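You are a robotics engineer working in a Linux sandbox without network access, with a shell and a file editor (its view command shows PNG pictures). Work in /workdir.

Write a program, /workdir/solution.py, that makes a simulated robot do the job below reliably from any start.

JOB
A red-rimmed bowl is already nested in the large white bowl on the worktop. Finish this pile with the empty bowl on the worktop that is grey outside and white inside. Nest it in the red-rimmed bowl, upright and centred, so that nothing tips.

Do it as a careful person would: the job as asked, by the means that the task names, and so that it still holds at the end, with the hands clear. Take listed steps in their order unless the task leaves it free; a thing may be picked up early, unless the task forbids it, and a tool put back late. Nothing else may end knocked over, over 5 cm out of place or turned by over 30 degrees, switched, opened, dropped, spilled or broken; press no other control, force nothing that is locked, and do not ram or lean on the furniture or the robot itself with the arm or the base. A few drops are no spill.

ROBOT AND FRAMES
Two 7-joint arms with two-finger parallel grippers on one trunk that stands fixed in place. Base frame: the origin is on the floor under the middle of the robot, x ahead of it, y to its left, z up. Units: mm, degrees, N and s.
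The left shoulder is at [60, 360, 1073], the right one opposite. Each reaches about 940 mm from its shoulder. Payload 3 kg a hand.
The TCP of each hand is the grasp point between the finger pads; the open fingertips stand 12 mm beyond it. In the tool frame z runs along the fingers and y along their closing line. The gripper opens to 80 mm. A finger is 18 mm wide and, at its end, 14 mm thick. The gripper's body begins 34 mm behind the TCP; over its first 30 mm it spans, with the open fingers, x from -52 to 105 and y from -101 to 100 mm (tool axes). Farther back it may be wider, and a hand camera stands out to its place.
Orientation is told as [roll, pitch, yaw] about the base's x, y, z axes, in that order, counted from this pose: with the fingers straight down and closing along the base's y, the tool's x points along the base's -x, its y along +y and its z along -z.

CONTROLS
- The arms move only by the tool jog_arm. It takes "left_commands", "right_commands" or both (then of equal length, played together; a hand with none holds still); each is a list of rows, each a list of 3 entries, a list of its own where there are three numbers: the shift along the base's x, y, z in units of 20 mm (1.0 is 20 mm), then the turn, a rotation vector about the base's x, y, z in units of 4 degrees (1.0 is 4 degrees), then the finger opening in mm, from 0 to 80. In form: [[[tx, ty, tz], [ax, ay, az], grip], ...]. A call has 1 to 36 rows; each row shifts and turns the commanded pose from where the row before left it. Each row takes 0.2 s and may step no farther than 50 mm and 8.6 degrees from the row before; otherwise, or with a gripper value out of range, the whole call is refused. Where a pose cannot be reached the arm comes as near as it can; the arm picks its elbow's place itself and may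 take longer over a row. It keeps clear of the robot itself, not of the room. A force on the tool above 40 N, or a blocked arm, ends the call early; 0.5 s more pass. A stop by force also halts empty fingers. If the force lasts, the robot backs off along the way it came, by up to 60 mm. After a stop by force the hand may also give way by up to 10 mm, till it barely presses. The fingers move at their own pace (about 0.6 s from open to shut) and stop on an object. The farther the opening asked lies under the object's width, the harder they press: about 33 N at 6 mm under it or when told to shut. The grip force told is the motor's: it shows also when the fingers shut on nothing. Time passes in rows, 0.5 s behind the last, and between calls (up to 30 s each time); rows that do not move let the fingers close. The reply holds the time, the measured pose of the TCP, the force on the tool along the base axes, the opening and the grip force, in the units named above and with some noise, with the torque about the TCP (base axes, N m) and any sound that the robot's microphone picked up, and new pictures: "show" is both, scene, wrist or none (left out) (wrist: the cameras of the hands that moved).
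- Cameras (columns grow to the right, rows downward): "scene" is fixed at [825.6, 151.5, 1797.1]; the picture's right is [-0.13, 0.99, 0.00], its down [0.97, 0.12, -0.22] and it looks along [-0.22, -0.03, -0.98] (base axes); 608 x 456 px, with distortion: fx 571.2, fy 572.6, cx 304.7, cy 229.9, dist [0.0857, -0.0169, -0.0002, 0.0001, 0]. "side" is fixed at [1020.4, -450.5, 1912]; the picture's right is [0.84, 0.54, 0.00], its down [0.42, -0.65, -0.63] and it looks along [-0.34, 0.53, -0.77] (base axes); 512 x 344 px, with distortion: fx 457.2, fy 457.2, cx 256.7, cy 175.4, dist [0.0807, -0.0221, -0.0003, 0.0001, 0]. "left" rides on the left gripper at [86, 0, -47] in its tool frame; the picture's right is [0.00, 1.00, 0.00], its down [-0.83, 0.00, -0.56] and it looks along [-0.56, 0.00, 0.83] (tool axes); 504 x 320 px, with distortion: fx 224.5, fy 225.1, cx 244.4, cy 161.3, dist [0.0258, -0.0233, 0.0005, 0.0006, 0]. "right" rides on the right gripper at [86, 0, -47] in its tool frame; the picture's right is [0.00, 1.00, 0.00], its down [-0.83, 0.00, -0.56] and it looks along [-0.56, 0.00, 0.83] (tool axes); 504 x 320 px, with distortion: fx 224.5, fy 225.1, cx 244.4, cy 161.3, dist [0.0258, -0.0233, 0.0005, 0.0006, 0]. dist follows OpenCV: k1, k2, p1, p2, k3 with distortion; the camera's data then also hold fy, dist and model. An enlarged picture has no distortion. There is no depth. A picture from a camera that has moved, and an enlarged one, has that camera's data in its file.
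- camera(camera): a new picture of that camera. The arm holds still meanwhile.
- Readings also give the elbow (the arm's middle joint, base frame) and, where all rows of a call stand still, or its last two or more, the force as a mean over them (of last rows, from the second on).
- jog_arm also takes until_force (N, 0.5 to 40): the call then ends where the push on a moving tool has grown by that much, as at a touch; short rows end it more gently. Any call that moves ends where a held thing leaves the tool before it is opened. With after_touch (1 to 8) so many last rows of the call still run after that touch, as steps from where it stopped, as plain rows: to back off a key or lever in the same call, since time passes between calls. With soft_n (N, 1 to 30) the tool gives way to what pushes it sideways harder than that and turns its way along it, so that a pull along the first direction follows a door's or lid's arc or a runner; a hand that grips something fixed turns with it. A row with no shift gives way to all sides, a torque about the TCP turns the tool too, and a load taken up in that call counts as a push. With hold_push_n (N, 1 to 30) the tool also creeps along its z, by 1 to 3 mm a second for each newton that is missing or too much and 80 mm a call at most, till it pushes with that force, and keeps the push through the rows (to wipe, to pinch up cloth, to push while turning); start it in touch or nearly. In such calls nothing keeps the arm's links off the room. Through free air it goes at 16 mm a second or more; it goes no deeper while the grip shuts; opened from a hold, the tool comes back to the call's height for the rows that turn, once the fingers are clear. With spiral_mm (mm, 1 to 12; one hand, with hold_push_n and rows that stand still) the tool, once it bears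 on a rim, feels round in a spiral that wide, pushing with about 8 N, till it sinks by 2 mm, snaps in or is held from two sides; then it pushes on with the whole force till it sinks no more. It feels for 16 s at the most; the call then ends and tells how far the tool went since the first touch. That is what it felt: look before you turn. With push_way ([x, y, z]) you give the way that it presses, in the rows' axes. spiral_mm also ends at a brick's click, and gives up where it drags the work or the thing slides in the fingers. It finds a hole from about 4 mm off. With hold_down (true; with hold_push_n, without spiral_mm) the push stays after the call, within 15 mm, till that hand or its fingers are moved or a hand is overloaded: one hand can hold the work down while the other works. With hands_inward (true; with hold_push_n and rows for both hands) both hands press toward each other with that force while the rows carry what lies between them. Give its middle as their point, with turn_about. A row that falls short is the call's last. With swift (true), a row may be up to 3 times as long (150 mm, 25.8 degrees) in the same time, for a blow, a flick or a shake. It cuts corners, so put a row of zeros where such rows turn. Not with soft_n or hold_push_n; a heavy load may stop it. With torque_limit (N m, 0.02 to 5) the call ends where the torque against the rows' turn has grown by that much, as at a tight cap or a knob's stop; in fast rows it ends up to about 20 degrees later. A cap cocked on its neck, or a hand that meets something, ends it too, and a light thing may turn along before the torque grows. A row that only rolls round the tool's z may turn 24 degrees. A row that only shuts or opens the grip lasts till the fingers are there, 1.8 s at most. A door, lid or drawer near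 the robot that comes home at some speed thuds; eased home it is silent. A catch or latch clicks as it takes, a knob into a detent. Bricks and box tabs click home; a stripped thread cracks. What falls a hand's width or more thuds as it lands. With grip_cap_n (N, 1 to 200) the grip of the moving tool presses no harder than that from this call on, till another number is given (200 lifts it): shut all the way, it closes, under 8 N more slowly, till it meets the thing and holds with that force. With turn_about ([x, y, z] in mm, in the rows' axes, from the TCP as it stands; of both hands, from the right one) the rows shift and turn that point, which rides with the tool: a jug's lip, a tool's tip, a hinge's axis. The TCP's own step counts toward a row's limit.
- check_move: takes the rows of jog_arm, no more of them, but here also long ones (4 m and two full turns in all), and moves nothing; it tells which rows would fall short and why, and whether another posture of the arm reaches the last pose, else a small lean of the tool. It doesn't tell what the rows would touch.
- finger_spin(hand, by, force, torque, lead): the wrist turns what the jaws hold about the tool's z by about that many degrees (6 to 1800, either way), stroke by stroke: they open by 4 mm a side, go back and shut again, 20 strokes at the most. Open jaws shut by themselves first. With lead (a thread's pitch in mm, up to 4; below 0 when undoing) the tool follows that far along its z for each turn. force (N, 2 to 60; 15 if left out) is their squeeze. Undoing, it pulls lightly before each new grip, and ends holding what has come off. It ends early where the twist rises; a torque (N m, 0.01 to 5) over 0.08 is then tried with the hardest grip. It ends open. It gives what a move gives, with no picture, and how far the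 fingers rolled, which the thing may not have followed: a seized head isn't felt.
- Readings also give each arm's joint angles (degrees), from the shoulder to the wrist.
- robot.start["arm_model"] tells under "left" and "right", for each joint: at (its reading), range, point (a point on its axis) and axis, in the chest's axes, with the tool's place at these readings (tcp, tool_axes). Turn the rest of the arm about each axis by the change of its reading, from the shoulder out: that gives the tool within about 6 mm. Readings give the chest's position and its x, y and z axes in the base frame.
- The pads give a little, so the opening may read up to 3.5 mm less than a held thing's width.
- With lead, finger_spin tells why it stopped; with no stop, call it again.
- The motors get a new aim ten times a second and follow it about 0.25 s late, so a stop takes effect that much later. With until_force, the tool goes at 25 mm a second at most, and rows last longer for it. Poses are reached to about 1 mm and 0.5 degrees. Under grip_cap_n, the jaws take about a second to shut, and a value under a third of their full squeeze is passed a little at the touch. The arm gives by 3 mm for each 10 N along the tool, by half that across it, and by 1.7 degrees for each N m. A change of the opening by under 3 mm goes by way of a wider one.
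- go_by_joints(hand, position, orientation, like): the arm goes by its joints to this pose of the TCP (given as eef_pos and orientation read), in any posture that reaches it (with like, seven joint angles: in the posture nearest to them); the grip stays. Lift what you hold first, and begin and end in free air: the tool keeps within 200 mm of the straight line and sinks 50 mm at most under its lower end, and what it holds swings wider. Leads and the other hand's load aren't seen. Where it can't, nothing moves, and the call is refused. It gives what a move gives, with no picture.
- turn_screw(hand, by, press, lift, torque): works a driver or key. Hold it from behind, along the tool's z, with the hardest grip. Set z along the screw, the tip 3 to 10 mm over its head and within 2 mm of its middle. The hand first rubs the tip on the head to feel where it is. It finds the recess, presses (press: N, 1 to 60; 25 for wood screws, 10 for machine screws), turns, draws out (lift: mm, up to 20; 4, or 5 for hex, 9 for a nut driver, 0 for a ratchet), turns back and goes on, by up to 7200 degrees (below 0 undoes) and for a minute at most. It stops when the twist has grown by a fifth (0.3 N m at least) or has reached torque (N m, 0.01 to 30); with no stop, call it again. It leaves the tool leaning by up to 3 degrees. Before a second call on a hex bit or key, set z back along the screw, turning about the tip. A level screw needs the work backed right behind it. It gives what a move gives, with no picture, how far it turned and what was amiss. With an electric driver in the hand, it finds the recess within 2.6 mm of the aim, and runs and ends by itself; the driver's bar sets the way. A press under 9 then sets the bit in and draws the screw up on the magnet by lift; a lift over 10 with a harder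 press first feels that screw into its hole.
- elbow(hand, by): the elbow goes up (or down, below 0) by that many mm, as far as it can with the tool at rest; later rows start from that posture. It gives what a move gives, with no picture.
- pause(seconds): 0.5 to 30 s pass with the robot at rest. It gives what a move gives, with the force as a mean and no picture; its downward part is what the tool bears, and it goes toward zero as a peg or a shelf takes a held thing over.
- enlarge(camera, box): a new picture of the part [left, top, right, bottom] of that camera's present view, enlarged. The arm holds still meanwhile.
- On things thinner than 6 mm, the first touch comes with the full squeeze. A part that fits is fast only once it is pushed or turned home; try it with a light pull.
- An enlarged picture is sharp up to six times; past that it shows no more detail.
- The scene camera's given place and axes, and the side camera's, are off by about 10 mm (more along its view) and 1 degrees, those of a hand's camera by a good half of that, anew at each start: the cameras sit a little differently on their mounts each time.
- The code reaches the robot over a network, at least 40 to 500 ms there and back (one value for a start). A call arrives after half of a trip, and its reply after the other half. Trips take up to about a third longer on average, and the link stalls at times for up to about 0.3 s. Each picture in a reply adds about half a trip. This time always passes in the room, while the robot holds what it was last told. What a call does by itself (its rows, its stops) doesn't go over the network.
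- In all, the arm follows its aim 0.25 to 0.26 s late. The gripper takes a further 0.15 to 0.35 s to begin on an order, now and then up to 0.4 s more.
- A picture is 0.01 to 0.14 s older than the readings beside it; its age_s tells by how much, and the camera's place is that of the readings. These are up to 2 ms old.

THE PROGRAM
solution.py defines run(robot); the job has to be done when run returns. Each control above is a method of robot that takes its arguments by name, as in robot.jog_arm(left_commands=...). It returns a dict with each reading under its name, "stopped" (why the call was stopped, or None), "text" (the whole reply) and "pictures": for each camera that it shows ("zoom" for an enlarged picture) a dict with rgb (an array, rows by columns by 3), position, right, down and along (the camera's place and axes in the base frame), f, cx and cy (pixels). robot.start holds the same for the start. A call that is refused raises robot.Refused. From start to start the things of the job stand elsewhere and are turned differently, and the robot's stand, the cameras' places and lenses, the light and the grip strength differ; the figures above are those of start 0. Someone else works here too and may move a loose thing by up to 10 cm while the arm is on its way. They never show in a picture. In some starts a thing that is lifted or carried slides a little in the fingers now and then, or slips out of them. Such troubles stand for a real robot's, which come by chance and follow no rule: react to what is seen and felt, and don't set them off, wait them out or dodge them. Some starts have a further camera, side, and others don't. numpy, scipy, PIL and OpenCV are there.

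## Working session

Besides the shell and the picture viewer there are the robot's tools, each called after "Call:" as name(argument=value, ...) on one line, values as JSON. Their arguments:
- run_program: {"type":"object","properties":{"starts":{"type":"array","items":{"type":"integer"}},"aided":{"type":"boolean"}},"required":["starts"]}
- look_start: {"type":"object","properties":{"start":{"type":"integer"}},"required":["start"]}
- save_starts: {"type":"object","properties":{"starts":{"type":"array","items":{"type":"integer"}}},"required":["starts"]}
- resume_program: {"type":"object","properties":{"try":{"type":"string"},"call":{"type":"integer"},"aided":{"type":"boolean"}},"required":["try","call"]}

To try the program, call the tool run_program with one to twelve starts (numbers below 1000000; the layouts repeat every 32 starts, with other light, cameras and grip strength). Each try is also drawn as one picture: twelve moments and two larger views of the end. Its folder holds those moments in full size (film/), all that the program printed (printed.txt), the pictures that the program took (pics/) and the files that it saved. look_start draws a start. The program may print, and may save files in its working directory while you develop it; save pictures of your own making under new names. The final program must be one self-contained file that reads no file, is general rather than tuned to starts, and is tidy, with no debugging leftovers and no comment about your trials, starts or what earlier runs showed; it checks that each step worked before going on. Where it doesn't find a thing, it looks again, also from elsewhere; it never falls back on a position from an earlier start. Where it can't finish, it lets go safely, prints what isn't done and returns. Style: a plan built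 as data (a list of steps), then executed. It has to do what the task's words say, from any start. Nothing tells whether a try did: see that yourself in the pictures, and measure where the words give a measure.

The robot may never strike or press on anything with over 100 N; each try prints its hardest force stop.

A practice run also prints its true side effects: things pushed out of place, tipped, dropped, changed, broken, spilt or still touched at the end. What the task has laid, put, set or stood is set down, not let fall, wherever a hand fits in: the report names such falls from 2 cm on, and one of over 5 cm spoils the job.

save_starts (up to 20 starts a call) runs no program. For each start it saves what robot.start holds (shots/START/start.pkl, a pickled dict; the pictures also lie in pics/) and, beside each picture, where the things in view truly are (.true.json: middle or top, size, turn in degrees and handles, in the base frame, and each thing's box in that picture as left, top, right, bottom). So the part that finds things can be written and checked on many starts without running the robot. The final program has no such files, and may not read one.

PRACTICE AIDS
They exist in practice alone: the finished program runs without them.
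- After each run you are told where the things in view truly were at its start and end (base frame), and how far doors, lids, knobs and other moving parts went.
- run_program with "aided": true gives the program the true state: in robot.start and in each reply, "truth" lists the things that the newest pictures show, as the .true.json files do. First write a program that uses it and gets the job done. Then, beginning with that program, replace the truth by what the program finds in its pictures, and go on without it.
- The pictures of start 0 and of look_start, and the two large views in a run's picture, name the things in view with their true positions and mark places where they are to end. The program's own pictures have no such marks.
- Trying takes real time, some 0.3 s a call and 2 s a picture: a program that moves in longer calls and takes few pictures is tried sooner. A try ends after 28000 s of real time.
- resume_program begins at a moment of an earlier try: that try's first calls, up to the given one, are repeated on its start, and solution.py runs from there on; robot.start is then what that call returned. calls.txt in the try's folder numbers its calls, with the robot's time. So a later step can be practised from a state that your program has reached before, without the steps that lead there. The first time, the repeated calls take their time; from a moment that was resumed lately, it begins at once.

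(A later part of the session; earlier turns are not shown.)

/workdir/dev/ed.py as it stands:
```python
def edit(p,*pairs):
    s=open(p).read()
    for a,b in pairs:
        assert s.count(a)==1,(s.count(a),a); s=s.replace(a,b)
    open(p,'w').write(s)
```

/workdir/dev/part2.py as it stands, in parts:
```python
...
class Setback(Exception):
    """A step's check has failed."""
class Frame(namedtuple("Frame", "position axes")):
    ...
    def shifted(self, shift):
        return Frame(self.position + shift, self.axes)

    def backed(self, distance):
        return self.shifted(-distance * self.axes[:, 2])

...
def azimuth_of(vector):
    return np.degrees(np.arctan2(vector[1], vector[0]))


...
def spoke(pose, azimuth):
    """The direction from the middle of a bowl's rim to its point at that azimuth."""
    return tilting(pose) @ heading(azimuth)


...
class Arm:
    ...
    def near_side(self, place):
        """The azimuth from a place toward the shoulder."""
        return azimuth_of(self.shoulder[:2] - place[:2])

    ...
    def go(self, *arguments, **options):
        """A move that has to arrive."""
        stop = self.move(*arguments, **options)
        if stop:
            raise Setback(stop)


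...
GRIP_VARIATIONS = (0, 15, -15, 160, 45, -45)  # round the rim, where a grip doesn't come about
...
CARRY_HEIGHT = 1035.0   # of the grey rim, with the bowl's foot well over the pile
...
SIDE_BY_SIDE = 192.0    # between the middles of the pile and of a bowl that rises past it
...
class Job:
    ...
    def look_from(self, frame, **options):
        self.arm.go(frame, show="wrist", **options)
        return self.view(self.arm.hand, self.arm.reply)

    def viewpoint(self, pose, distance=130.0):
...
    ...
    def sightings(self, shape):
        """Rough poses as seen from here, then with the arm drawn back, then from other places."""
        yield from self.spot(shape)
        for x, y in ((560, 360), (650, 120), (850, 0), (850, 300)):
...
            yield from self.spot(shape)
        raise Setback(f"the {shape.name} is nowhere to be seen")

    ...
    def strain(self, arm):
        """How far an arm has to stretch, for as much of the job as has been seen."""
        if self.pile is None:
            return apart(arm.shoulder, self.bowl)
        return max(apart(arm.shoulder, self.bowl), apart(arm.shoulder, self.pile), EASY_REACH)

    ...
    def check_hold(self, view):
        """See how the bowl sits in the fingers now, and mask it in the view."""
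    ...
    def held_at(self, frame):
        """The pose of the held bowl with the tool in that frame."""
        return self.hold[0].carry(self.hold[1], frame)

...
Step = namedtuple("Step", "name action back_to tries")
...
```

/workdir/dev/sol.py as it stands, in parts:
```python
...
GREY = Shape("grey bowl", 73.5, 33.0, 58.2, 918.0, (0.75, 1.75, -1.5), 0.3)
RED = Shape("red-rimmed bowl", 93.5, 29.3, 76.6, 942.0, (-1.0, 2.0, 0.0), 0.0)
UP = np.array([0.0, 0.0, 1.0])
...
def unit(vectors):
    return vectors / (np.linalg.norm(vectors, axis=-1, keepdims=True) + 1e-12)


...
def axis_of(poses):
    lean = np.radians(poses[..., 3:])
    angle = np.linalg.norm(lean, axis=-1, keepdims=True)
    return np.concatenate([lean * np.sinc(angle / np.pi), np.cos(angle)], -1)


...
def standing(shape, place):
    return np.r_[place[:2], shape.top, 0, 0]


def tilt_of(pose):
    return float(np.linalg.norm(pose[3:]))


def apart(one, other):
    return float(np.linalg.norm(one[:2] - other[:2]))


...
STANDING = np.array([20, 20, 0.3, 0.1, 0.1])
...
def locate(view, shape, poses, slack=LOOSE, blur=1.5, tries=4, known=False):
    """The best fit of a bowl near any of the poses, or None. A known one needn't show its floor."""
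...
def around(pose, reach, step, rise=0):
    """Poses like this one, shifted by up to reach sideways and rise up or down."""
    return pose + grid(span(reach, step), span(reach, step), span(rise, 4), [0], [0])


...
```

```bash
cd /workdir && cat dev/part2.py; cat dev/hook.py; cat dev/mkfault.py; cat dev/ed.py
```

```text
# ---------------------------------------------------------------- moving

WORKTOP = 850.0
SHOULDER = np.array([60.0, 360.0, 1073.0])
WRIST_BEHIND, WRIST_ASIDE = 207.0, 88.0
MAX_STRETCH = 713.0  # from the shoulder to the wrist
EASY_REACH = 930.0   # from the shoulder to the middle of a bowl that is held level
FINGERTIP = 12.0
HAND_BOXES = [((-52, -101, -200), (35, 101, -34)), ((35, -25, -200), (105, 25, -34))]
OPEN_FINGERS_BOX = ((-12, -50, -34), (12, 50, FINGERTIP))


class Setback(Exception):
    """A step's check has failed."""


class Frame(namedtuple("Frame", "position axes")):
    """A pose of the tool."""

    def shifted(self, shift):
        return Frame(self.position + shift, self.axes)

    def backed(self, distance):
        return self.shifted(-distance * self.axes[:, 2])

    def twisted(self, vector):
        return Frame(self.position, self.axes @ turn(vector))

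    def way_to(self, other):
        """The shift and the turn that lead to the other frame."""
        swing = Rotation.from_matrix(other.axes @ self.axes.T)
        return other.position - self.position, swing.as_rotvec(degrees=True)

    def carry(self, pose, other):
        """Where a bowl that is held at pose in this frame comes to be in the other one."""
        change = other.axes @ self.axes.T
        return pose_of(other.position + change @ (pose[:3] - self.position), change @ axis_of(pose))

    def clears_worktop(self):
        """Whether the hand stays off the worktop, and is steep enough to keep the arm over it."""
        corners = np.vstack([grid(*zip(*box)) for box in HAND_BOXES])
        return self.axes[2, 2] < -0.45 and self.position[2] + (corners @ self.axes[2]).min() > WORKTOP + 25

    def touches(self, points, boxes):
        local = (points - self.position) @ self.axes
        return any(((local + 4 > low) & (local - 4 < high)).all(1).any() for low, high in boxes)


def heading(azimuth):
    angle = np.radians(azimuth)
    return np.stack([np.cos(angle), np.sin(angle), 0 * angle], -1)


def azimuth_of(vector):
    return np.degrees(np.arctan2(vector[1], vector[0]))


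def tilting(pose):
    """The turn that takes a level bowl to this pose."""
    return turn([-pose[4], pose[3], 0])


def spoke(pose, azimuth):
    """The direction from the middle of a bowl's rim to its point at that azimuth."""
    return tilting(pose) @ heading(azimuth)


def outward_from_zero(limit, step):
    return sorted(span(limit, step), key=abs)


class Arm:
    def __init__(self, robot, hand):
        self.robot, self.hand = robot, hand
        self.side = 1 if hand == "left" else -1
        self.shoulder = SHOULDER * [1, self.side, 1]
        self.home = self.shoulder + [420, 0, 170]
        self.read(robot.start)
        self.aim = self.frame
        self.opening = 80.0

    def read(self, reply):
        self.reply = reply
        angles = Rotation.from_euler("xyz", reply[self.hand + "_orientation"], degrees=True)
        self.frame = Frame(np.array(reply[self.hand + "_eef_pos"], float), angles.as_matrix() * [-1, 1, -1])
        self.width = reply[self.hand + "_grip_width"]

    def near_side(self, place):
        """The azimuth from a place toward the shoulder."""
        return azimuth_of(self.shoulder[:2] - place[:2])

    def leaning(self, way, lean, up=UP):
        """Tool axes with the hand leaning that way from up, and the fingers closing along it."""
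        sine, cosine = np.sin(np.radians(lean)), np.cos(np.radians(lean))
        y, z = self.side * (sine * up - cosine * way), -cosine * up - sine * way
        return np.column_stack([np.cross(y, z), y, z])

    def reaches(self, frame):
        x, y, z = (self.shoulder - frame.backed(WRIST_BEHIND).position) @ frame.axes
        return np.hypot(np.hypot(x, y) - WRIST_ASIDE, z) < MAX_STRETCH

    def move(self, target=None, opening=None, pace=35.0, rest=2, **options):
        """Ease along a straight line, by up to pace mm a row. Gives the reason of a stop, or None."""
        target = target or self.aim
        if opening is not None:
            self.opening = float(np.clip(opening, 0, 80))
        shift, swing = self.aim.way_to(target)
        count = min(int(max(np.linalg.norm(shift) / pace, np.linalg.norm(swing) / 7)) + 3, 36 - rest)
        shares = np.array([min(k + 1, count - k, 3) for k in range(count)] + [0] * rest)
        rows = [[(share * shift / 20).tolist(), (share * swing / 4).tolist(), self.opening]
                for share in shares / shares.sum()]
        self.read(self.robot.jog_arm(**{self.hand + "_commands": rows}, **options))
        stop = self.reply["stopped"]
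        if not stop and np.linalg.norm(self.frame.way_to(target), axis=1).max() > 8:
            stop = "the arm fell short of its aim"
        self.aim = self.frame if stop else target
        return stop

    def go(self, *arguments, **options):
        """A move that has to arrive."""
        stop = self.move(*arguments, **options)
        if stop:
            raise Setback(stop)


# ---------------------------------------------------------------- the job

WALL_LEAN = 18.0        # of the grey bowl's wall, just under its rim
WALL_RADIUS = 72.5
WALL_WIDTHS = (1.5, 7.5)  # what the opening reads with that wall between the pads
PINCH_DEPTH = 4.0       # of the TCP under the rim: deeper, the outer finger won't fit into the pile
GRIP_VARIATIONS = (0, 15, -15, 160, 45, -45)  # round the rim, where a grip doesn't come about
SEAT = 942.0            # height of the grey rim once it is nested
CARRY_HEIGHT = 1035.0   # of the grey rim, with the bowl's foot well over the pile
TRAVEL_HEIGHT = 1035.0  # of the empty hand's TCP
LEVEL, UPRIGHT = 3.0, 7.0  # the tilt that is aimed for, and the most that is accepted
CENTRED = 10.0
SIDE_BY_SIDE = 192.0    # between the middles of the pile and of a bowl that rises past it


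def locate_held(view, frame, pose):
    """The fit of a bowl that was held at pose, and may have drooped, swivelled or slid between the pads."""
    stayed = locate(view, GREY, pose[None], LOOSE / 5, blur=5, known=True)
    if stayed and stayed.merit > 0.9:
        return stayed
    droop = np.sign((pose[:3] - frame.position) @ frame.axes[:, 1]) * np.arange(-9, 25, 3)
    slides = grid(droop, span(20, 4), span(6, 6), span(3, 3), np.arange(-6, 13, 3))
    frames = Frame(frame.position + slides[:, 3:] @ frame.axes[:, 1:].T, frame.axes @ turn(slides[:, :3]))
    slid = locate(view, GREY, frame.carry(pose, frames), LOOSE / 5, blur=4, tries=12, known=True)
    return slid if slid and (not stayed or slid.support > stayed.support + 8) else stayed


class Job:
    def __init__(self, robot):
        self.robot = robot
        self.arm, self.other = Arm(robot, "left"), Arm(robot, "right")
        self.cameras = [name for name in ("scene", "left", "right", "side") if name in robot.start["pictures"]]
        self.mounts = {}
        self.pile = self.bowl = None
        self.hold = None   # (tool frame, bowl pose) as last seen together
        self.place = None  # the spot where the bowl was first taken up
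        self.misses = 0    # reaches for the rim since the last good grip

    # ---- looking

    def view(self, camera, reply=None):
        reply = reply or self.robot.camera(camera=camera)
        return View(reply["pictures"][camera], self.mounts.get(camera, np.zeros(6)))

    def look_from(self, frame, **options):
        self.arm.go(frame, show="wrist", **options)
        return self.view(self.arm.hand, self.arm.reply)

    def viewpoint(self, pose, distance=130.0):
        """A tool frame from which the hand's camera looks into a bowl; it follows a part of its lean."""
        near = self.arm.near_side(pose)
        pose = np.r_[pose[:2], max(pose[2], GREY.top), pose[3:] / max(2, tilt_of(pose) / 15)]
        way = spoke(pose, near)
        axes = self.arm.leaning(way, WALL_LEAN, axis_of(pose))
        frame = Frame(pose[:3] + 60 * way + 25 * axes[:, 0], axes).backed(distance)
        frame = frame.shifted(max(TRAVEL_HEIGHT - frame.position[2], 0) * UP)
        for _ in range(30):
            if not self.arm.reaches(frame):
                frame = frame.shifted(10 * heading(near))
        return frame

    def nested_poses(self):
        return self.pile + grid(span(12, 4), span(12, 4), [0, 5, 10], span(40, 4), span(40, 4))

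    def leaning_poses(self):
        offsets = grid(span(180, 6), span(180, 6), [0, 25, 50], span(30, 15), span(30, 15))
        return standing(GREY, self.bowl) + offsets

    def propped_poses(self):
        """Of the grey bowl on its side, with its foot against the pile."""
        azimuth, distance, tilt, skew = grid(span(180, 2), range(140, 210, 4), range(40, 81, 5), span(20, 10)).T
        middles = standing(GREY, self.pile)[:3] + 4 * UP + distance[:, None] * heading(azimuth)
        return np.hstack([middles, tilt[:, None] * heading(azimuth + skew)[:, :2]])

    def spot(self, shape):
        """Rough poses of a bowl from any camera: standing, or as it may have landed after a slip."""
        families = [(grid(np.arange(350, 1100, 4), span(560, 4), [shape.top], [0], [0]), False)]
        if shape is GREY and self.pile is not None:
            families += [(self.nested_poses(), False), (self.leaning_poses(), False), (self.propped_poses(), True)]
        views = {}
        for poses, known in families:
            for camera in self.cameras:
                view = views[camera] = views.get(camera) or self.view(camera)
                facing = (unit(view.origin - poses[:, :3]) * axis_of(poses)).sum(1) > 0.25
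                fit = facing.any() and locate(view, shape, poses[facing], tries=6, known=known)
                if fit:
                    yield fit.pose

    def sightings(self, shape):
        """Rough poses as seen from here, then with the arm drawn back, then from other places."""
        yield from self.spot(shape)
        for x, y in ((560, 360), (650, 120), (850, 0), (850, 300)):
            self.arm.go(self.viewpoint(standing(shape, [x, y * self.arm.side]), 320))
            yield from self.spot(shape)
        raise Setback(f"the {shape.name} is nowhere to be seen")

    def is_nested(self):
        return apart(self.bowl, self.pile) < 40 and abs(self.bowl[2] - SEAT) < 30

    def pile_points(self):
        return np.vstack([ring(self.pile, radius, depth) for radius, depth in ((95, 0), (105, 6), (95, 35))])

    # ---- holding

    def strain(self, arm):
        """How far an arm has to stretch, for as much of the job as has been seen."""
        if self.pile is None:
            return apart(arm.shoulder, self.bowl)
        return max(apart(arm.shoulder, self.bowl), apart(arm.shoulder, self.pile), EASY_REACH)

    def is_holding(self):
        return self.hold is not None and self.arm.opening == 0 and self.arm.width > WALL_WIDTHS[0]

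    def check_hold(self, view):
        """See how the bowl sits in the fingers now, and mask it in the view."""
        frame = self.arm.frame
        self.bowl = self.held_at(frame)
        if not self.is_holding():
            raise Setback("the bowl has slipped out of the fingers")
        fit = locate_held(view, frame, self.bowl)
        if not fit:
            raise Setback("can't see how the bowl sits in the fingers")
        self.bowl = fit.pose
        self.hold = (frame, fit.pose)
        view.cover(np.vstack([ring(fit.pose, radius, depth) for radius, depth in ((78, 0), (70, 28), (42, 70))]))

    def levelled(self, middle):
        """The tool frame that holds the bowl's rim there: level, or tipped as little as the reach needs."""
        frame, bowl = self.hold
        righting = tilting(bowl).T
        offset = righting @ (frame.position - bowl[:3])
        spin = self.arm.near_side(middle) - azimuth_of(offset)
        for tip, extra in grid(range(0, 13, 2), outward_from_zero(70, 10)):
            change = turn((spin + extra) * UP)
            target = Frame(middle + change @ offset, change @ righting @ frame.axes)
            target = target.twisted([-tip * self.arm.side, 0, 0])
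            if self.arm.reaches(target) and not target.touches(self.pile_points(), HAND_BOXES):
                return target
        raise Setback("the hand can't set the bowl down there as it is held")

    def seated(self):
        """The tool frame as the bowl comes to rest in the pile."""
        return self.levelled(np.r_[self.pile[:2], SEAT + 5])

    def held_at(self, frame):
        """The pose of the held bowl with the tool in that frame."""
        return self.hold[0].carry(self.hold[1], frame)

    def over_pile(self, height):
        """The tool frame on the slanting way down into the pile, with the grey rim at that height."""
        rise = height - (SEAT + 5)
        return self.seated().shifted(rise * UP + 0.3 * max(rise - 25, 0) * heading(self.arm.near_side(self.pile)))

    def pinch(self, variation):
        """A free grip on the rim, toward the arm and away from the pile."""
        axis, near = axis_of(self.bowl), self.arm.near_side(self.bowl)
        away = (azimuth_of(self.bowl - self.pile) - near + 180) % 360 - 180
        liked = np.clip(away, -20, 20) + variation
        for offset in sorted(self.arm.side * np.arange(-90, 161, 5), key=lambda offset: abs(offset - liked)):
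            way = spoke(self.bowl, near + offset)
            frame = Frame(self.bowl[:3] + WALL_RADIUS * way, self.arm.leaning(way, WALL_LEAN, axis))
            frame = frame.backed(-PINCH_DEPTH)
            if (self.arm.reaches(frame) and frame.clears_worktop()
                    and not frame.touches(self.pile_points(), HAND_BOXES + [OPEN_FINGERS_BOX])):
                return frame
        raise Setback("no grip on the rim is free and within reach")

    def rise(self):
        """Draw the empty fingers out the way they went in, and up over everything."""
        if self.arm.frame.position[2] < TRAVEL_HEIGHT - 10:
            self.arm.move(self.arm.aim.backed(40), pace=8, rest=0)
            self.arm.move(self.arm.aim.shifted(max(TRAVEL_HEIGHT - self.arm.aim.position[2], 0) * UP), rest=0)

    def free_hand(self):
        """After a setback: put a bowl that is still held back on its spot, and get clear."""
        arm = self.arm
        if self.is_holding():
            down = self.levelled(self.place)
            if apart(self.bowl, self.place) > 40:
                arm.move(arm.aim.shifted((CARRY_HEIGHT - self.bowl[2]) * UP), pace=20)
                arm.move(down.shifted((CARRY_HEIGHT - self.place[2]) * UP), pace=20)
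            if arm.frame.position[2] > down.position[2] + 40:
                arm.move(down.shifted(40 * UP), pace=15)
            if arm.frame.position[2] > down.position[2] + 4 and self.is_holding():
                arm.move(down.shifted(-4 * UP), pace=2, until_force=2.5)
            arm.move(opening=40)
        self.hold = None
        self.rise()

    # ---- levelling

    def push_frames(self):
        """Where a fingertip meets a high part of the nested rim, and where that part is level."""
        high = np.degrees(np.arctan2(-self.bowl[4], -self.bowl[3]))
        for offset in outward_from_zero(70, 10):
            start = self.bowl[:3] + WALL_RADIUS * spoke(self.bowl, high + offset)
            end = np.r_[self.pile[:2], SEAT] + WALL_RADIUS * heading(high + offset)
            way = heading(self.arm.near_side(end))
            for lean, roll, edge in ((12, 0, 6), (20, 0, 6), (28, 0, 6), (25, 90, 3), (40, 90, 3)):
                axes = self.arm.leaning(way, lean)
                tip = FINGERTIP * axes[:, 2] - edge * self.arm.side * axes[:, 1]
                first, last = (Frame(point - tip, axes).twisted([0, 0, roll * self.arm.side]) for point in (start, end))
                if (self.arm.reaches(first) and self.arm.reaches(last)
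                        and not first.touches(ring(self.bowl, GREY.rim), HAND_BOXES)
                        and not last.touches(self.pile_points(), HAND_BOXES)):
                    return first, last
        return None

    def inspect(self):
        """Measure the pile and the grey bowl in it."""
        view = self.look_from(self.viewpoint(self.pile, 115))
        pile = locate(view, RED, around(self.pile, 110, 2), STANDING, blur=2)
        if not pile:
            raise Setback("the red rim isn't in view")
        self.pile = pile.pose
        bowl = locate(view, GREY, self.nested_poses(), blur=2)
        if not bowl:
            raise Setback("the grey bowl isn't in the pile")
        self.bowl = bowl.pose

    # ---- the steps

    def choose_hand(self):
        self.bowl = next(self.sightings(GREY))
        if self.strain(self.other) < self.strain(self.arm):
            self.arm, self.other = self.other, self.arm
        self.other.go(Frame(self.other.home, self.other.aim.axes))

    def measure_pile(self):
        self.mounts = {}
        for rough in self.sightings(RED):
            fits = []
            for roll in (0, -90 * self.arm.side, 0):
                rough = standing(RED, rough)
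                view = self.look_from(self.viewpoint(rough).twisted([0, 0, roll]), opening=56)
                fits.append(locate(view, RED, around(rough, 40 if fits else 120, 3, rise=16), blur=2))
                if not fits[-1]:
                    break
                rough = fits[-1].pose
            if all(fits) and apart(fits[0].pose, fits[2].pose) < 4:
                self.mounts[self.arm.hand], self.pile = calibrate(fits[1:])
                return "choose the hand" if self.strain(self.other) < self.strain(self.arm) - 15 else None

    def measure_bowl(self):
        for rough in chain([standing(GREY, self.bowl)], self.sightings(GREY)):
            view = self.look_from(self.viewpoint(rough), opening=56)
            fit = (locate(view, GREY, around(standing(GREY, rough), 130, 2), blur=2)
                   or locate(view, GREY, around(rough, 45, 3, rise=36), blur=2, known=tilt_of(rough) > 10))
            if fit:
                self.bowl = fit.pose
                return "level the bowl" if self.is_nested() else None

    def reach_round_rim(self):
        variation = self.arm.side * GRIP_VARIATIONS[self.misses % len(GRIP_VARIATIONS)]
        self.misses += 1
        for _ in range(3):
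            view = self.look_from(self.pinch(variation).backed(60), opening=56)
            fit = locate(view, GREY, around(self.bowl, 20, 2), blur=2.5)
            if not fit:
                raise Setback("the bowl is no longer where it was")
            moved, self.bowl = apart(fit.pose, self.bowl), fit.pose
            if moved < 6:
                break
        if tilt_of(self.bowl) < 3 and abs(self.bowl[2] - GREY.top) < 3:
            self.bowl[2:] = GREY.top, 0, 0
        view = self.look_from(self.pinch(variation), pace=5, until_force=6)
        fit = locate(view, GREY, around(self.bowl, 6, 2), LOOSE / 5, blur=2.5, known=True)
        if not fit or apart(fit.pose, self.bowl) > 10:
            raise Setback("the rim isn't between the fingers")

    def grip_rim(self):
        if self.place is None:
            self.place = self.bowl[:3]
        self.hold = (self.arm.aim, self.bowl)
        self.seated()  # fails where this grip can't reach into the pile
        view = self.look_from(self.arm.aim, opening=0)
        if not WALL_WIDTHS[0] < self.arm.width < WALL_WIDTHS[1]:
            raise Setback(f"the fingers shut to {self.arm.width} mm, not flat on the wall")
        self.check_hold(view)
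        self.misses = 0

    def lift_bowl(self):
        """Up and clear of the pile's side; a bowl that has strayed comes back over its first spot."""
        distance = apart(self.bowl, self.pile)
        away = unit(self.bowl[:2] - self.pile[:2]) * np.clip(SIDE_BY_SIDE - distance, 0, 15)
        back = (self.place - self.bowl[:3])[:2] * (distance > apart(self.place, self.pile))
        self.arm.go(self.arm.aim.shifted(np.r_[away, 12]), pace=6, rest=0)
        rest = CARRY_HEIGHT + tilt_of(self.bowl) / 4 - self.bowl[2] - 12
        self.check_hold(self.look_from(self.arm.aim.shifted(np.r_[back, rest]), pace=20))

    def carry_to_pile(self):
        for _ in range(4):
            view = self.look_from(self.over_pile(CARRY_HEIGHT), pace=25)
            self.check_hold(view)
            fit = locate(view, RED, around(self.pile, 110, 2), STANDING, blur=2)
            seen = fit.pose if fit else next(self.spot(RED), None)
            if seen is None:
                break
            moved, self.pile = apart(seen, self.pile), standing(RED, seen)
            if fit and moved < 6 and tilt_of(self.bowl - self.held_at(self.seated())) < 6:
                return
        raise Setback("the pile isn't under the bowl")

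    def lower_bowl(self):
        view = self.look_from(self.over_pile(SEAT + 32), pace=5, until_force=6)
        self.check_hold(view)
        if not has_red_rim(view, self.pile):
            raise Setback("the pile isn't under the bowl")
        seat = self.seated()
        seat = seat.shifted(np.r_[1.5 * unit(self.pile[:2] - seat.position[:2]), 0])
        self.arm.go(seat.shifted(12 * UP), pace=5)
        self.arm.move(seat.shifted(-4 * UP), pace=1, until_force=3, show="wrist")
        self.check_hold(self.view(self.arm.hand, self.arm.reply))
        if self.bowl[2] > self.held_at(self.seated())[2] + 10 or apart(self.bowl, self.pile) > CENTRED:
            raise Setback("the bowl hasn't come down into the pile")

    def let_go(self):
        held = self.arm.width
        self.arm.move(opening=held + 6)
        if self.arm.width < held + 2:
            raise Setback("the fingers haven't opened")
        self.arm.move(self.arm.aim.backed(35), pace=3, rest=0)

    def level_bowl(self):
        self.inspect()
        for _ in range(5):
            frames = self.push_frames() if tilt_of(self.bowl) > LEVEL else None
            if not frames:
                break
            first, last = frames
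            self.arm.go(first.backed(80), opening=0, rest=0)
            self.arm.go(first.backed(8), pace=15)
            self.arm.move(last, pace=1.5, until_force=6)
            self.rise()
            self.inspect()
        if tilt_of(self.bowl) > UPRIGHT or apart(self.bowl, self.pile) > CENTRED or not self.is_nested():
            raise Setback(f"the bowl leans by {tilt_of(self.bowl):.0f} degrees "
                          f"and is {apart(self.bowl, self.pile):.0f} mm off the middle")

    def withdraw(self):
        self.arm.go(Frame(self.arm.home, self.arm.aim.axes), opening=80)


# action checks its own result and may name a step to skip to; after a setback the plan goes on
# at back_to, until the step has failed that many times.
Step = namedtuple("Step", "name action back_to tries")
PLAN = [
    Step("choose the hand", Job.choose_hand, "choose the hand", 2),
    Step("measure the pile", Job.measure_pile, "measure the pile", 2),
    Step("measure the bowl", Job.measure_bowl, "measure the pile", 2),
    Step("reach round the rim", Job.reach_round_rim, "measure the bowl", 6),
    Step("grip the rim", Job.grip_rim, "measure the bowl", 5),
    Step("lift the bowl", Job.lift_bowl, "measure the bowl", 9),
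    Step("carry it to the pile", Job.carry_to_pile, "measure the pile", 7),
    Step("lower it into the pile", Job.lower_bowl, "measure the pile", 5),
    Step("let go", Job.let_go, "measure the pile", 2),
    Step("level the bowl", Job.level_bowl, "measure the pile", 2),
    Step("withdraw", Job.withdraw, "withdraw", 2),
]


def run(robot):
    job = Job(robot)
    names = [step.name for step in PLAN]
    failures = Counter()
    index = 0
    while index < len(PLAN):
        step = PLAN[index]
        try:
            skip_to = step.action(job)
            index = names.index(skip_to) if skip_to else index + 1
        except (Setback, robot.Refused) as trouble:
            print(f"Setback at '{step.name}': {trouble}")
            failures[step.name] += 1
            index = names.index(step.back_to)
            with suppress(Setback, robot.Refused):
                job.free_hand()
            if failures[step.name] >= step.tries:
                with suppress(Setback, robot.Refused):
                    job.withdraw()
                print("Not done: " + ", ".join(names[names.index(step.name):]))
                return
    print(f"Nested: the grey bowl leans by {tilt_of(job.bowl):.1f} degrees "
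          f"and is {apart(job.bowl, job.pile):.1f} mm off the middle.")


# ---- development hook (not part of the final program)
import pickle as _pk, sys as _sys
np.set_printoptions(precision=1,suppress=True,linewidth=200,floatmode='fixed')
_run=run; _LOG=[]; _T={}; _J=[]
def _w(*a): print(*a,file=open('log.txt','a'))
def _who():
    f=_sys._getframe(2); n=[]
    while f and f.f_code.co_name not in('run',):
        if f.f_code.co_name not in('move','go','look_from','view','locate','call'): n.append(f.f_code.co_name)
        f=f.f_back
    return '<'.join(n[:2])
class _R:
    def __init__(s,r):
        s.r=r; s.start=r.start; s.Refused=r.Refused
        for t in r.start.get('truth') or []: _T.setdefault(t['name'],{}).update(t)
    def __getattr__(s,n):
        def call(**k):
            r=getattr(s.r,n)(**k); who=_who()
            for t in r.get('truth') or []: _T.setdefault(t['name'],{}).update(t)
            _LOG.append((who,dict(r),{k:dict(v) for k,v in _T.items()}))
            b=_T.get('cereal bowl',{}); nb=_T.get('noodle bowl',{})
            h='right' if 'right_commands' in k else 'left'
            if n=='jog_arm': _w(len(_LOG),who,f"t{r['clock']:.0f}",np.array(r[h+'_eef_pos']),np.array(r[h+'_orientation']),'F',np.array(r.get(h+'_mean force',r[h+'_force'])),'w',r[h+'_grip_width'],(r['stopped'] or '')[30:56],*(('|',b.get('centre'),b.get('tilt'),nb.get('top'),nb.get('tilt')) if b else ()))
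            else: _w(len(_LOG),who,n,k)
            return r
        return call
_loc=locate
def locate(view,shape,poses,*a,**k):
    f=_loc(view,shape,poses,*a,**k)
    _w('      see',shape.name[:4],len(poses),*((f.pose,f'{f.merit:.2f} {f.rim.hits}/{f.rim.seen} {f.floor.hits}/{f.floor.seen}') if f else (None,)))
    return f
_cal=calibrate
def calibrate(f):
    m=_cal(f); _w('      mount',*m); return m
def run(robot):
    try: _run(_R(robot))
    finally: _pk.dump(_LOG,open('log.pkl','wb'))
import sys,pickle
# mkfault.py start=fault ...
F={}
for a in sys.argv[1:]:
    s,f=a.split('=')
    F[tuple(pickle.load(open(f'/workdir/shots/{s}/start.pkl','rb'))['left_eef_pos'])]=f
src=''.join(open('/workdir/dev/'+n).read() for n in ('part1.py','part2.py','hook.py'))
src+=f'''
_F={F!r}
_run2=run
def run(robot):
    global MAX_STRETCH,EASY_REACH
    f=min(_F.items(),key=lambda kv:np.linalg.norm(np.array(kv[0])-robot.start['left_eef_pos']))[1].split(':')
    print('FAULT',f); done=[]
    def wrap(name,pre):
        for i,st in enumerate(PLAN):
            if st.action.__name__==name:
                def act(job,a=st.action):
                    if not done: done.append(1); pre(job)
                    return a(job)
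                PLAN[i]=st._replace(action=act)
    if f[0]=='bowl':
        def pre(job): job.bowl=job.bowl+[float(f[2]),float(f[3]),0,0,0]
        wrap(f[1],pre)
    if f[0]=='pile':
        def pre(job): job.pile=job.pile+[float(f[2]),float(f[3]),0,0,0]
        wrap(f[1],pre)
    if f[0]=='drop':
        def pre(job):
            way=unit(job.bowl[:2]-job.pile[:2])
            job.arm.go(job.levelled(np.r_[job.pile[:2]+float(f[1])*way,CARRY_HEIGHT]),pace=25)
            job.arm.move(opening=9); job.arm.move(opening=0)
        wrap('carry_to_pile',pre)
    if f[0]=='easy': EASY_REACH=float(f[1])
    if f[0]=='reach': MAX_STRETCH=float(f[1])
    if f[0]=='right':
        def pre(job):
            job.arm,job.other=job.other,job.arm
            job.other.go(Frame(job.other.home,job.other.aim.axes))
        wrap('measure_pile',pre)
    if f[0]=='swap':
        Job.strain=lambda s,arm: -arm.side*100 if s.pile is None else arm.side*100
    if f[0]=='blind':
        def pre(job): job.cameras=['left']
        wrap('choose_hand',pre)
    _run2(robot)
'''
open('/workdir/solution.py','w').write(src)
def edit(p,*pairs):
    s=open(p).read()
    for a,b in pairs:
        assert s.count(a)==1,(s.count(a),a); s=s.replace(a,b)
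    open(p,'w').write(s)
```

```bash
cd /workdir && cat dev/part1.py dev/part2.py > solution.py && ls runs | tail -30 && ls runs/016* | head -40; for d in runs/016*10*; do echo $d; cat $d/printed.txt; cut -c1-210 $d/log.txt | grep -v '^      see' | awk 'NR>8' | grep -E 'grip_rim|lift_bowl|carry|pre' ; done
```

```text
011_start0
011_start12
011_start2
011_start67
011_start71
012_start0
012_start12
012_start2
012_start67
012_start71
013_start2
014_start11
014_start13
014_start3
014_start5
014_start6
014_start7
015_start1
015_start11
015_start2
015_start4
015_start6
015_start7
015_start9
016_start1
016_start10
016_start2
016_start5
016_start7
016_start8
runs/016_start1:
calls.txt
film
film.png
log.pkl
log.txt
pics
printed.txt
solution.py

runs/016_start10:
calls.txt
film
film.png
log.pkl
log.txt
pics
printed.txt
solution.py

runs/016_start2:
calls.txt
film
film.png
log.pkl
log.txt
pics
printed.txt
solution.py

runs/016_start5:
calls.txt
film
film.png
log.pkl
log.txt
pics
printed.txt
solution.py

runs/016_start10
FAULT ['drop', '110']
Setback at 'carry it to the pile': the bowl has slipped out of the fingers
Setback at 'lift the bowl': stopped in row 9 (left hand): the held thing left the tool; the commanded pose is now the measured one
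Setback at 'lift the bowl': stopped in row 10 (left hand): the held thing left the tool; the commanded pose is now the measured one
Setback at 'lift the bowl': the bowl has slipped out of the fingers
Setback at 'measure the bowl': the grey bowl is nowhere to be seen
Setback at 'measure the bowl': the grey bowl is nowhere to be seen
Not done: measure the bowl, reach round the rim, grip the rim, lift the bowl, carry it to the pile, lower it into the pile, let go, level the bowl, withdraw
10 grip_rim t35 [560.7 228.8 914.2] [  18.1    0.0 -121.3] F [0.5 0.5 0.2] w 4.1  | [621.0, 190.0, 884.0] 0 [834.0, 57.0, 865.0] 0
11 lift_bowl t38 [560.6 228.8 926.0] [  17.8    0.0 -121.4] F [ 1.1 -1.1 -2.2] w 4.1  | [620.0, 190.0, 896.0] 0 [834.0, 57.0, 865.0] 0
12 lift_bowl t40 [ 561.4  228.8 1030.8] [  17.8    0.0 -121.4] F [-0.2  0.4 -3.2] w 3.5  | [622.0, 190.0, 999.0] 2 [834.0, 57.0, 865.0] 0
13 pre<act t44 [ 674.0  138.6 1031.8] [  17.5   -1.8 -109.1] F [ 0.1 -0.2 -3.7] w 3.5  | [741.0, 113.0, 1000.0] 0 [834.0, 57.0, 865.0] 0
14 pre<act t46 [ 673.8  138.7 1031.9] [  17.5   -1.8 -109.1] F [ 0.1  0.1 -0.5] w 8.9  | [712.0, 138.0, 898.0] 45 [836.0, 56.0, 865.0] 0
15 pre<act t48 [ 673.8  138.7 1032.0] [  17.5   -1.8 -109.1] F [-0.2 -0.0  0.1] w 0.0  | [712.0, 138.0, 898.0] 45 [836.0, 56.0, 865.0] 0
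16 carry_to_pile<act t51 [ 749.7   89.8 1032.5] [  17.6   -1.9 -110.5] F [ 0.0  0.5 -0.1] w 0.0  | [712.0, 138.0, 898.0] 45 [836.0, 56.0, 865.0] 0
29 grip_rim t97 [661.5  88.5 930.0] [  5.1 -44.2 -18.0] F [ 0.6 -1.4  1.6] w 3.0  | [709.0, 139.0, 898.0] 48 [836.0, 56.0, 865.0] 0
30 lift_bowl t100 [649.8  95.7 942.9] [  4.6 -44.7 -17.4] F [ 2.0 -2.5 -1.0] w 5.3  | [698.0, 141.0, 898.0] 36 [836.0, 56.0, 865.0] 0
31 lift_bowl t102 [ 649.5   96.6 1051.3] [  4.8 -44.2 -17.4] F [ 0.3  0.4 -0.3] w 0.1 the held thing left the to | [663.0, 77.0, 884.0] 0 [836.0, 56.0, 865.0] 0
35 grip_rim t118 [592.2  84.5 913.9] [ 17.7   0.2 -95.2] F [-0.2  0.3 -0.1] w 3.2  | [663.0, 77.0, 884.0] 0 [836.0, 56.0, 865.0] 0
36 lift_bowl t120 [577.5  85.9 924.9] [ 17.7   0.3 -95.2] F [-0.6  0.8 -3.2] w 3.2  | [649.0, 79.0, 890.0] 0 [836.0, 56.0, 865.0] 0
37 lift_bowl t123 [ 577.5   86.5 1029.5] [ 18.0   0.2 -95.2] F [-0.0  0.7  0.2] w 0.0  the held thing left the t | [598.0, 84.0, 884.0] 0 [836.0, 56.0, 865.0] 0
41 grip_rim t136 [526.8  94.6 914.2] [ 17.7  -0.2 -97.1] F [ 0.4 -0.2  0.5] w 3.1  | [597.0, 84.0, 884.0] 0 [836.0, 56.0, 865.0] 0
42 lift_bowl t138 [526.9  94.3 926.7] [ 18.2  -0.3 -97.1] F [ 0.0  0.0 -3.4] w 3.1  | [597.0, 84.0, 897.0] 1 [836.0, 56.0, 865.0] 0
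43 lift_bowl t141 [ 526.8   93.9 1031.3] [ 18.1  -0.2 -97.1] F [-0.2 -0.1 -0.3] w 0.0  | [18853.0, -8428.0, -60030.0] 154 [836.0, 56.0, 865.0] 0
```

View /workdir/start0/pics/000_scene.png

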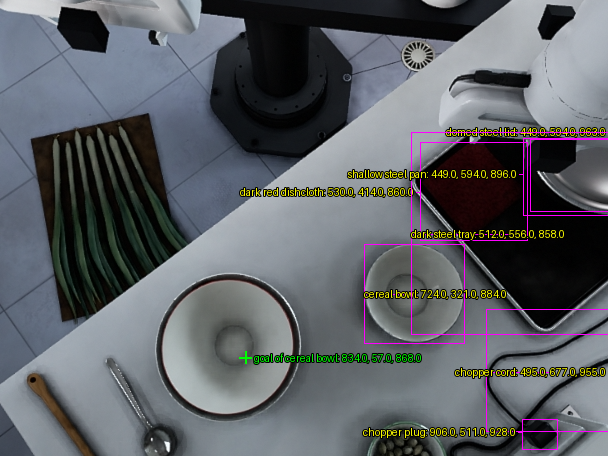

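```bash
cd /workdir && cp dev/part2.py dev/part2_v16.py && python - <<'EOF'
import sys; sys.path.insert(0,'dev')
from ed import edit
edit('dev/part2.py',
('''        """A free grip on the rim, toward the arm and away from the pile."""
        axis, near = axis_of(self.bowl), self.arm.near_side(self.bowl)
        away = (azimuth_of(self.bowl - self.pile) - near + 180) % 360 - 180
        liked = np.clip(away, -20, 20) + variation
        for offset in sorted(self.arm.side * np.arange(-90, 161, 5), key=lambda offset: abs(offset - liked)):
            way = spoke(self.bowl, near + offset)
''','''        """A free grip on the rim, as near as can be to that angle round from the shoulder's side."""
        axis, near = axis_of(self.bowl), self.arm.near_side(self.bowl)
        for offset in sorted(range(-90, 161, 5), key=lambda offset: abs(offset - angle)):
            way = spoke(self.bowl, near + self.arm.side * offset)
'''),
('def pinch(self, variation):','def pinch(self, angle):'),
('GRIP_VARIATIONS = (0, 15, -15, 160, 45, -45)  # round the rim, where a grip doesn\'t come about',
 'GRIP_ANGLES = (-20, -5, -35, 160, 25, -65)  # round the rim; the next one where a grip fails'),
('''        variation = self.arm.side * GRIP_VARIATIONS[self.misses % len(GRIP_VARIATIONS)]
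''','''        angle = GRIP_ANGLES[self.misses % len(GRIP_ANGLES)]
'''),
('self.pinch(variation).backed(60)','self.pinch(angle).backed(60)'),
('self.look_from(self.pinch(variation), pace=5','self.look_from(self.pinch(angle), pace=5'),
('''        """Up and clear of the pile's side; a bowl that has strayed comes back over its first spot."""
        distance = apart(self.bowl, self.pile)
        away = unit(self.bowl[:2] - self.pile[:2]) * np.clip(SIDE_BY_SIDE - distance, 0, 15)
        back = (self.place - self.bowl[:3])[:2] * (distance > apart(self.place, self.pile))
        self.arm.go(self.arm.aim.shifted(np.r_[away, 12]), pace=6, rest=0)
        rest = CARRY_HEIGHT + tilt_of(self.bowl) / 4 - self.bowl[2] - 12
        self.check_hold(self.look_from(self.arm.aim.shifted(np.r_[back, rest]), pace=20))
''','''        """A bowl that has strayed may be near the worktop's edge: it goes up from its first spot."""
        here, spot = self.beside_pile(self.bowl), self.beside_pile(self.place)
        self.arm.go(self.arm.aim.shifted(np.r_[here - self.bowl[:2], 12]), pace=6, rest=0)
        gap = min(apart(point, self.pile) for point in np.linspace(here, spot))
        if apart(here, spot) > 20 and gap > min(apart(here, self.pile), SIDE_BY_SIDE) - 5:
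            self.arm.go(self.arm.aim.shifted(np.r_[spot - here, 35]), pace=15, rest=0)
        rest = CARRY_HEIGHT + tilt_of(self.bowl) / 4 - self.held_at(self.arm.aim)[2]
        self.check_hold(self.look_from(self.arm.aim.shifted(rest * UP), pace=20))
'''),
('''    # ---- holding

''','''    def beside_pile(self, place):
        """That place, moved out a little where a bowl that rises from it would graze the pile."""
        outward = unit(place[:2] - self.pile[:2])
        return place[:2] + outward * np.clip(SIDE_BY_SIDE - apart(place, self.pile), 0, 15)

    def look_into_pile(self):
        """Note where the pile stands now, and give the view of it."""
        for rough in chain([self.pile], self.sightings(RED)):
            rough = standing(RED, rough)
            view = self.look_from(self.viewpoint(rough, 115))
            fit = locate(view, RED, around(rough, 110, 2), STANDING, blur=2)
            if fit:
                self.pile = fit.pose
                return view

    # ---- holding

'''),
('''        view = self.look_from(self.viewpoint(self.pile, 115))
        pile = locate(view, RED, around(self.pile, 110, 2), STANDING, blur=2)
        if not pile:
            raise Setback("the red rim isn't in view")
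        self.pile = pile.pose
        bowl = locate(view, GREY''','''        view = self.look_into_pile()
        bowl = locate(view, GREY'''),
('''    def measure_pile(self):
        self.mounts = {}
        for rough''','''    def calibrate_camera(self):
        for rough'''),
('''                return "choose the hand" if self.strain(self.other) < self.strain(self.arm) - 15 else None

''','''                return "choose the hand" if self.strain(self.other) < self.strain(self.arm) - 15 else None

    def measure_pile(self):
        self.look_into_pile()

'''),
('''    Step("measure the pile", Job.measure_pile''','''    Step("calibrate its camera", Job.calibrate_camera, "calibrate its camera", 2),
    Step("measure the pile", Job.measure_pile'''),
)
EOF
cat dev/part1.py dev/part2.py > dev/sol.py; python -m pyflakes dev/sol.py 2>&1 | head; awk 'length>110{print FILENAME": "FNR": "length}' dev/sol.py; python dev/mkfault.py 5=drop:55 10=drop:110 2=drop:130 7=pile:lower_bowl:30:40 8=bowl:reach_round_rim:60:-50 12=drop:90
```

```text
python3.13: No module named pyflakes
dev/sol.py: 418: 111
dev/sol.py: 457: 112
dev/sol.py: 465: 115
dev/sol.py: 526: 113
dev/sol.py: 553: 114
dev/sol.py: 601: 120
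```

Call:
run_program(starts=[5,10,2,7,8,12], aided=true)

```text
start 5: the program ran to its end; ended at 79 s after 27 calls; force stops 0; side effects: none; picture: runs/017_start5/film.png
truly, at the start (base frame, mm): cereal bowl middle [706.0, 253.0, 884.0], turned -46.0 degrees; noodle bowl top [870.0, 92.0, 865.0], turned -45.0 degrees; dark red dishcloth middle [565.0, 449.0, 860.0], its own corners [[476.0, 452.0, 857.0], [564.0, 363.0, 857.0], [569.0, 365.0, 863.0], [480.0, 452.0, 863.0]], 52% lying open; domed steel lid middle [485.0, 630.0, 963.0], turned -45.0 degrees
truly, at the end (base frame, mm): cereal bowl middle [872.0, 90.0, 908.0], turned -26.0 degrees; noodle bowl top [872.0, 90.0, 865.0], turned -46.0 degrees; domed steel lid middle [485.0, 630.0, 963.0], turned -45.0 degrees; dark red dishcloth middle [565.0, 449.0, 860.0], its own corners [[476.0, 452.0, 857.0], [564.0, 363.0, 857.0], [569.0, 365.0, 863.0], [480.0, 452.0, 863.0]], 52% lying open; shallow steel pan middle [485.0, 630.0, 896.0], turned -45.0 degrees
truly, parts that move: top right drawer unit drawer slides from 0 (shut) to 495 (open) mm: 0 at the start, 0 to 0 on the way, 0 at the end; second right drawer unit drawer slides from 0 (shut) to 495 (open) mm: 0 at the start, 0 to 0 on the way, 0 at the end
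FAULT ['drop', '55']
Setback at 'carry it to the pile': the bowl has slipped out of the fingers
Nested: the grey bowl leans by 1.0 degrees and is 0.8 mm off the middle.

start 10: the program ran to its end; ended at 151 s after 44 calls; force stops 0; side effects: none; picture: runs/017_start10/film.png
truly, at the start (base frame, mm): cereal bowl middle [621.0, 190.0, 884.0], turned -137.0 degrees; noodle bowl top [834.0, 57.0, 865.0], turned -45.0 degrees; dark red dishcloth middle [530.0, 414.0, 860.0], its own corners [[441.0, 416.0, 857.0], [528.0, 327.0, 857.0], [534.0, 329.0, 863.0], [444.0, 416.0, 863.0]], 52% lying open; domed steel lid middle [449.0, 594.0, 963.0], turned -45.0 degrees; noodle bowl middle [834.0, 57.0, 899.0], turned -45.0 degrees; shallow steel pan middle [449.0, 594.0, 896.0], turned -45.0 degrees; large white bowl middle [834.0, 57.0, 893.0], turned -45.0 degrees; dark steel tray middle [512.0, 556.0, 858.0], turned -45.0 degrees
truly, at the end (base frame, mm): cereal bowl middle [837.0, 55.0, 910.0], turned 143.0 degrees; noodle bowl top [836.0, 55.0, 865.0], turned -43.0 degrees; domed steel lid middle [449.0, 594.0, 963.0], turned -45.0 degrees; dark red dishcloth middle [530.0, 414.0, 860.0], its own corners [[441.0, 416.0, 857.0], [528.0, 327.0, 857.0], [534.0, 329.0, 863.0], [444.0, 416.0, 863.0]], 52% lying open; shallow steel pan middle [449.0, 594.0, 896.0], turned -45.0 degrees; chopper cord middle [495.0, 677.0, 955.0]; dark steel tray middle [512.0, 556.0, 858.0], turned -45.0 degrees
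truly, parts that move: top right drawer unit drawer slides from 0 (shut) to 495 (open) mm: 0 at the start, 0 to 0 on the way, 0 at the end; second right drawer unit drawer slides from 0 (shut) to 495 (open) mm: 0 at the start, 0 to 0 on the way, 0 at the end
FAULT ['drop', '110']
Setback at 'carry it to the pile': the bowl has slipped out of the fingers
Nested: the grey bowl leans by 1.8 degrees and is 1.2 mm off the middle.

start 2: the program ran to its end; ended at 173 s after 56 calls; force stops 0; side effects: none; picture: runs/017_start2/film.png
truly, at the start (base frame, mm): cereal bowl middle [701.0, 268.0, 884.0], turned -142.0 degrees; noodle bowl top [870.0, 22.0, 865.0], turned -45.0 degrees; dark red dishcloth middle [565.0, 379.0, 860.0], its own corners [[476.0, 381.0, 857.0], [564.0, 292.0, 857.0], [569.0, 294.0, 863.0], [480.0, 381.0, 863.0]], 52% lying open; domed steel lid middle [485.0, 559.0, 963.0], turned -45.0 degrees; shallow steel pan middle [485.0, 559.0, 896.0], turned -45.0 degrees; dark steel tray middle [547.0, 521.0, 858.0], turned -45.0 degrees; chopper cord middle [530.0, 642.0, 955.0]
truly, at the end (base frame, mm): cereal bowl middle [868.0, 23.0, 908.0], turned -167.0 degrees; noodle bowl top [867.0, 23.0, 865.0], turned -46.0 degrees; domed steel lid middle [485.0, 559.0, 963.0], turned -45.0 degrees; dark red dishcloth middle [551.0, 387.0, 860.0], its own corners [[464.0, 402.0, 857.0], [541.0, 304.0, 858.0], [544.0, 303.0, 863.0], [467.0, 401.0, 863.0]], 54% lying open; chopper cord middle [530.0, 642.0, 955.0]; shallow steel pan middle [485.0, 559.0, 896.0], turned -45.0 degrees; dark steel tray middle [547.0, 521.0, 858.0], turned -45.0 degrees
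truly, parts that move: top right drawer unit drawer slides from 0 (shut) to 495 (open) mm: 0 at the start, 0 to 0 on the way, 0 at the end; cooker more key slides from 0 (shut) to 2 (open) mm: -0 at the start, -0 to -0 on the way, -0 at the end; cooker less key slides from 0 (shut) to 2 (open) mm: -0 at the start, -0 to -0 on the way, -0 at the end; second right drawer unit drawer slides from 0 (shut) to 495 (open) mm: 0 at the start, 0 to 0 on the way, 0 at the end; cooker power key slides from 0 (shut) to 2 (open) mm: -0 at the start, -0 to -0 on the way, -0 at the end
FAULT ['drop', '130']
Setback at 'lift the bowl': the bowl has slipped out of the fingers
Setback at 'carry it to the pile': the bowl has slipped out of the fingers
Nested: the grey bowl leans by 1.5 degrees and is 0.7 mm off the middle.

start 7: the program ran to its end; ended at 245 s after 115 calls; force stops 0; side effects: cereal bowl tipped; mince bowl was pushed out of place; picture: runs/017_start7/film.png
truly, at the start (base frame, mm): cereal bowl middle [629.0, 222.0, 884.0], turned 99.0 degrees; noodle bowl top [870.0, 92.0, 865.0], turned -45.0 degrees; dark red dishcloth middle [565.0, 449.0, 860.0], its own corners [[476.0, 452.0, 857.0], [564.0, 362.0, 857.0], [569.0, 365.0, 863.0], [480.0, 452.0, 863.0]], 52% lying open; domed steel lid middle [485.0, 629.0, 963.0], turned -45.0 degrees; shallow steel pan middle [485.0, 629.0, 896.0], turned -45.0 degrees
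truly, at the end (base frame, mm): cereal bowl middle [889.0, 69.0, 898.0], turned 100.0 degrees; noodle bowl top [1041.0, 22.0, 868.0], turned -31.0 degrees; domed steel lid middle [485.0, 629.0, 963.0], turned -45.0 degrees; dark red dishcloth middle [565.0, 449.0, 860.0], its own corners [[476.0, 452.0, 857.0], [564.0, 362.0, 857.0], [569.0, 365.0, 863.0], [480.0, 452.0, 863.0]], 52% lying open; shallow steel pan middle [485.0, 629.0, 896.0], turned -45.0 degrees
truly, parts that move: top right drawer unit drawer slides from 0 (shut) to 495 (open) mm: 0 at the start, 0 to 0 on the way, 0 at the end; cooker power key slides from 0 (shut) to 2 (open) mm: -0 at the start, -0 to -0 on the way, -0 at the end
FAULT ['pile', 'lower_bowl', '30', '40']
Setback at 'lift the bowl': stopped in row 10 (left hand): the held thing left the tool; the commanded pose is now the measured one
Setback at 'carry it to the pile': the pile isn't under the bowl
Setback at 'measure the pile': the red-rimmed bowl is nowhere to be seen
Setback at 'measure the pile': the red-rimmed bowl is nowhere to be seen
Not done: measure the pile, measure the bowl, reach round the rim, grip the rim, lift the bowl, carry it to the pile, lower it into the pile, let go, level the bowl, withdraw

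start 8: the program ran to its end; ended at 73 s after 25 calls; force stops 0; side effects: none; picture: runs/017_start8/film.png
truly, at the start (base frame, mm): cereal bowl middle [699.0, 81.0, 884.0], turned -132.0 degrees; noodle bowl top [905.0, -14.0, 865.0], turned -45.0 degrees; domed steel lid middle [520.0, 523.0, 963.0], turned -45.0 degrees; dark red dishcloth middle [600.0, 343.0, 860.0], its own corners [[512.0, 346.0, 857.0], [599.0, 257.0, 857.0], [605.0, 259.0, 863.0], [515.0, 346.0, 863.0]], 52% lying open; shallow steel pan middle [520.0, 523.0, 896.0], turned -45.0 degrees; dark steel tray middle [582.0, 485.0, 858.0], turned -45.0 degrees; chopper cord middle [565.0, 606.0, 955.0]
truly, at the end (base frame, mm): cereal bowl middle [904.0, -11.0, 909.0], turned -125.0 degrees; noodle bowl top [901.0, -11.0, 865.0], turned -44.0 degrees; domed steel lid middle [520.0, 523.0, 963.0], turned -45.0 degrees; chopper cord middle [565.0, 606.0, 955.0]; shallow steel pan middle [520.0, 523.0, 896.0], turned -45.0 degrees; dark red dishcloth middle [600.0, 343.0, 860.0], its own corners [[512.0, 346.0, 857.0], [599.0, 257.0, 857.0], [605.0, 259.0, 863.0], [515.0, 346.0, 863.0]], 52% lying open; cooker power key middle [310.0, 542.0, 910.0], slid to -0.0 (shut 0.0, open 2.0); dark steel tray middle [582.0, 485.0, 858.0], turned -45.0 degrees
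truly, parts that move: top right drawer unit drawer slides from 0 (shut) to 495 (open) mm: 0 at the start, 0 to 0 on the way, 0 at the end; second right drawer unit drawer slides from 0 (shut) to 495 (open) mm: 0 at the start, 0 to 0 on the way, 0 at the end; cooker power key slides from 0 (shut) to 2 (open) mm: -0 at the start, -0 to -0 on the way, -0 at the end
FAULT ['bowl', 'reach_round_rim', '60', '-50']
Setback at 'reach round the rim': the bowl is no longer where it was
Nested: the grey bowl leans by 2.2 degrees and is 1.0 mm off the middle.

start 12: the program ran to its end; ended at 159 s after 49 calls; force stops 0; side effects: none; picture: runs/017_start12/film.png
truly, at the start (base frame, mm): cereal bowl middle [612.0, 195.0, 884.0], turned 144.0 degrees; noodle bowl top [834.0, 57.0, 865.0], turned -45.0 degrees; dark red dishcloth middle [530.0, 414.0, 860.0], its own corners [[441.0, 416.0, 857.0], [528.0, 327.0, 857.0], [534.0, 329.0, 863.0], [444.0, 416.0, 863.0]], 52% lying open; domed steel lid middle [450.0, 594.0, 963.0], turned -45.0 degrees; dark steel tray middle [512.0, 556.0, 858.0], turned -45.0 degrees
truly, at the end (base frame, mm): cereal bowl middle [832.0, 58.0, 908.0], turned 134.0 degrees; noodle bowl top [833.0, 57.0, 865.0], turned -45.0 degrees; domed steel lid middle [450.0, 594.0, 963.0], turned -45.0 degrees; dark red dishcloth middle [530.0, 414.0, 860.0], its own corners [[441.0, 416.0, 857.0], [528.0, 327.0, 857.0], [534.0, 329.0, 863.0], [444.0, 416.0, 863.0]], 52% lying open; shallow steel pan middle [450.0, 594.0, 896.0], turned -45.0 degrees; chopper cord middle [495.0, 677.0, 955.0]; dark steel tray middle [512.0, 556.0, 858.0], turned -45.0 degrees
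truly, parts that move: top right drawer unit drawer slides from 0 (shut) to 495 (open) mm: 0 at the start, 0 to 0 on the way, 0 at the end; cooker power key slides from 0 (shut) to 2 (open) mm: -0 at the start, -0 to -0 on the way, -0 at the end; second right drawer unit drawer slides from 0 (shut) to 495 (open) mm: 0 at the start, 0 to 0 on the way, 0 at the end
FAULT ['drop', '90']
Setback at 'carry it to the pile': the bowl has slipped out of the fingers
Setback at 'lift the bowl': can't see how the bowl sits in the fingers
Nested: the grey bowl leans by 0.6 degrees and is 1.5 mm off the middle.
```

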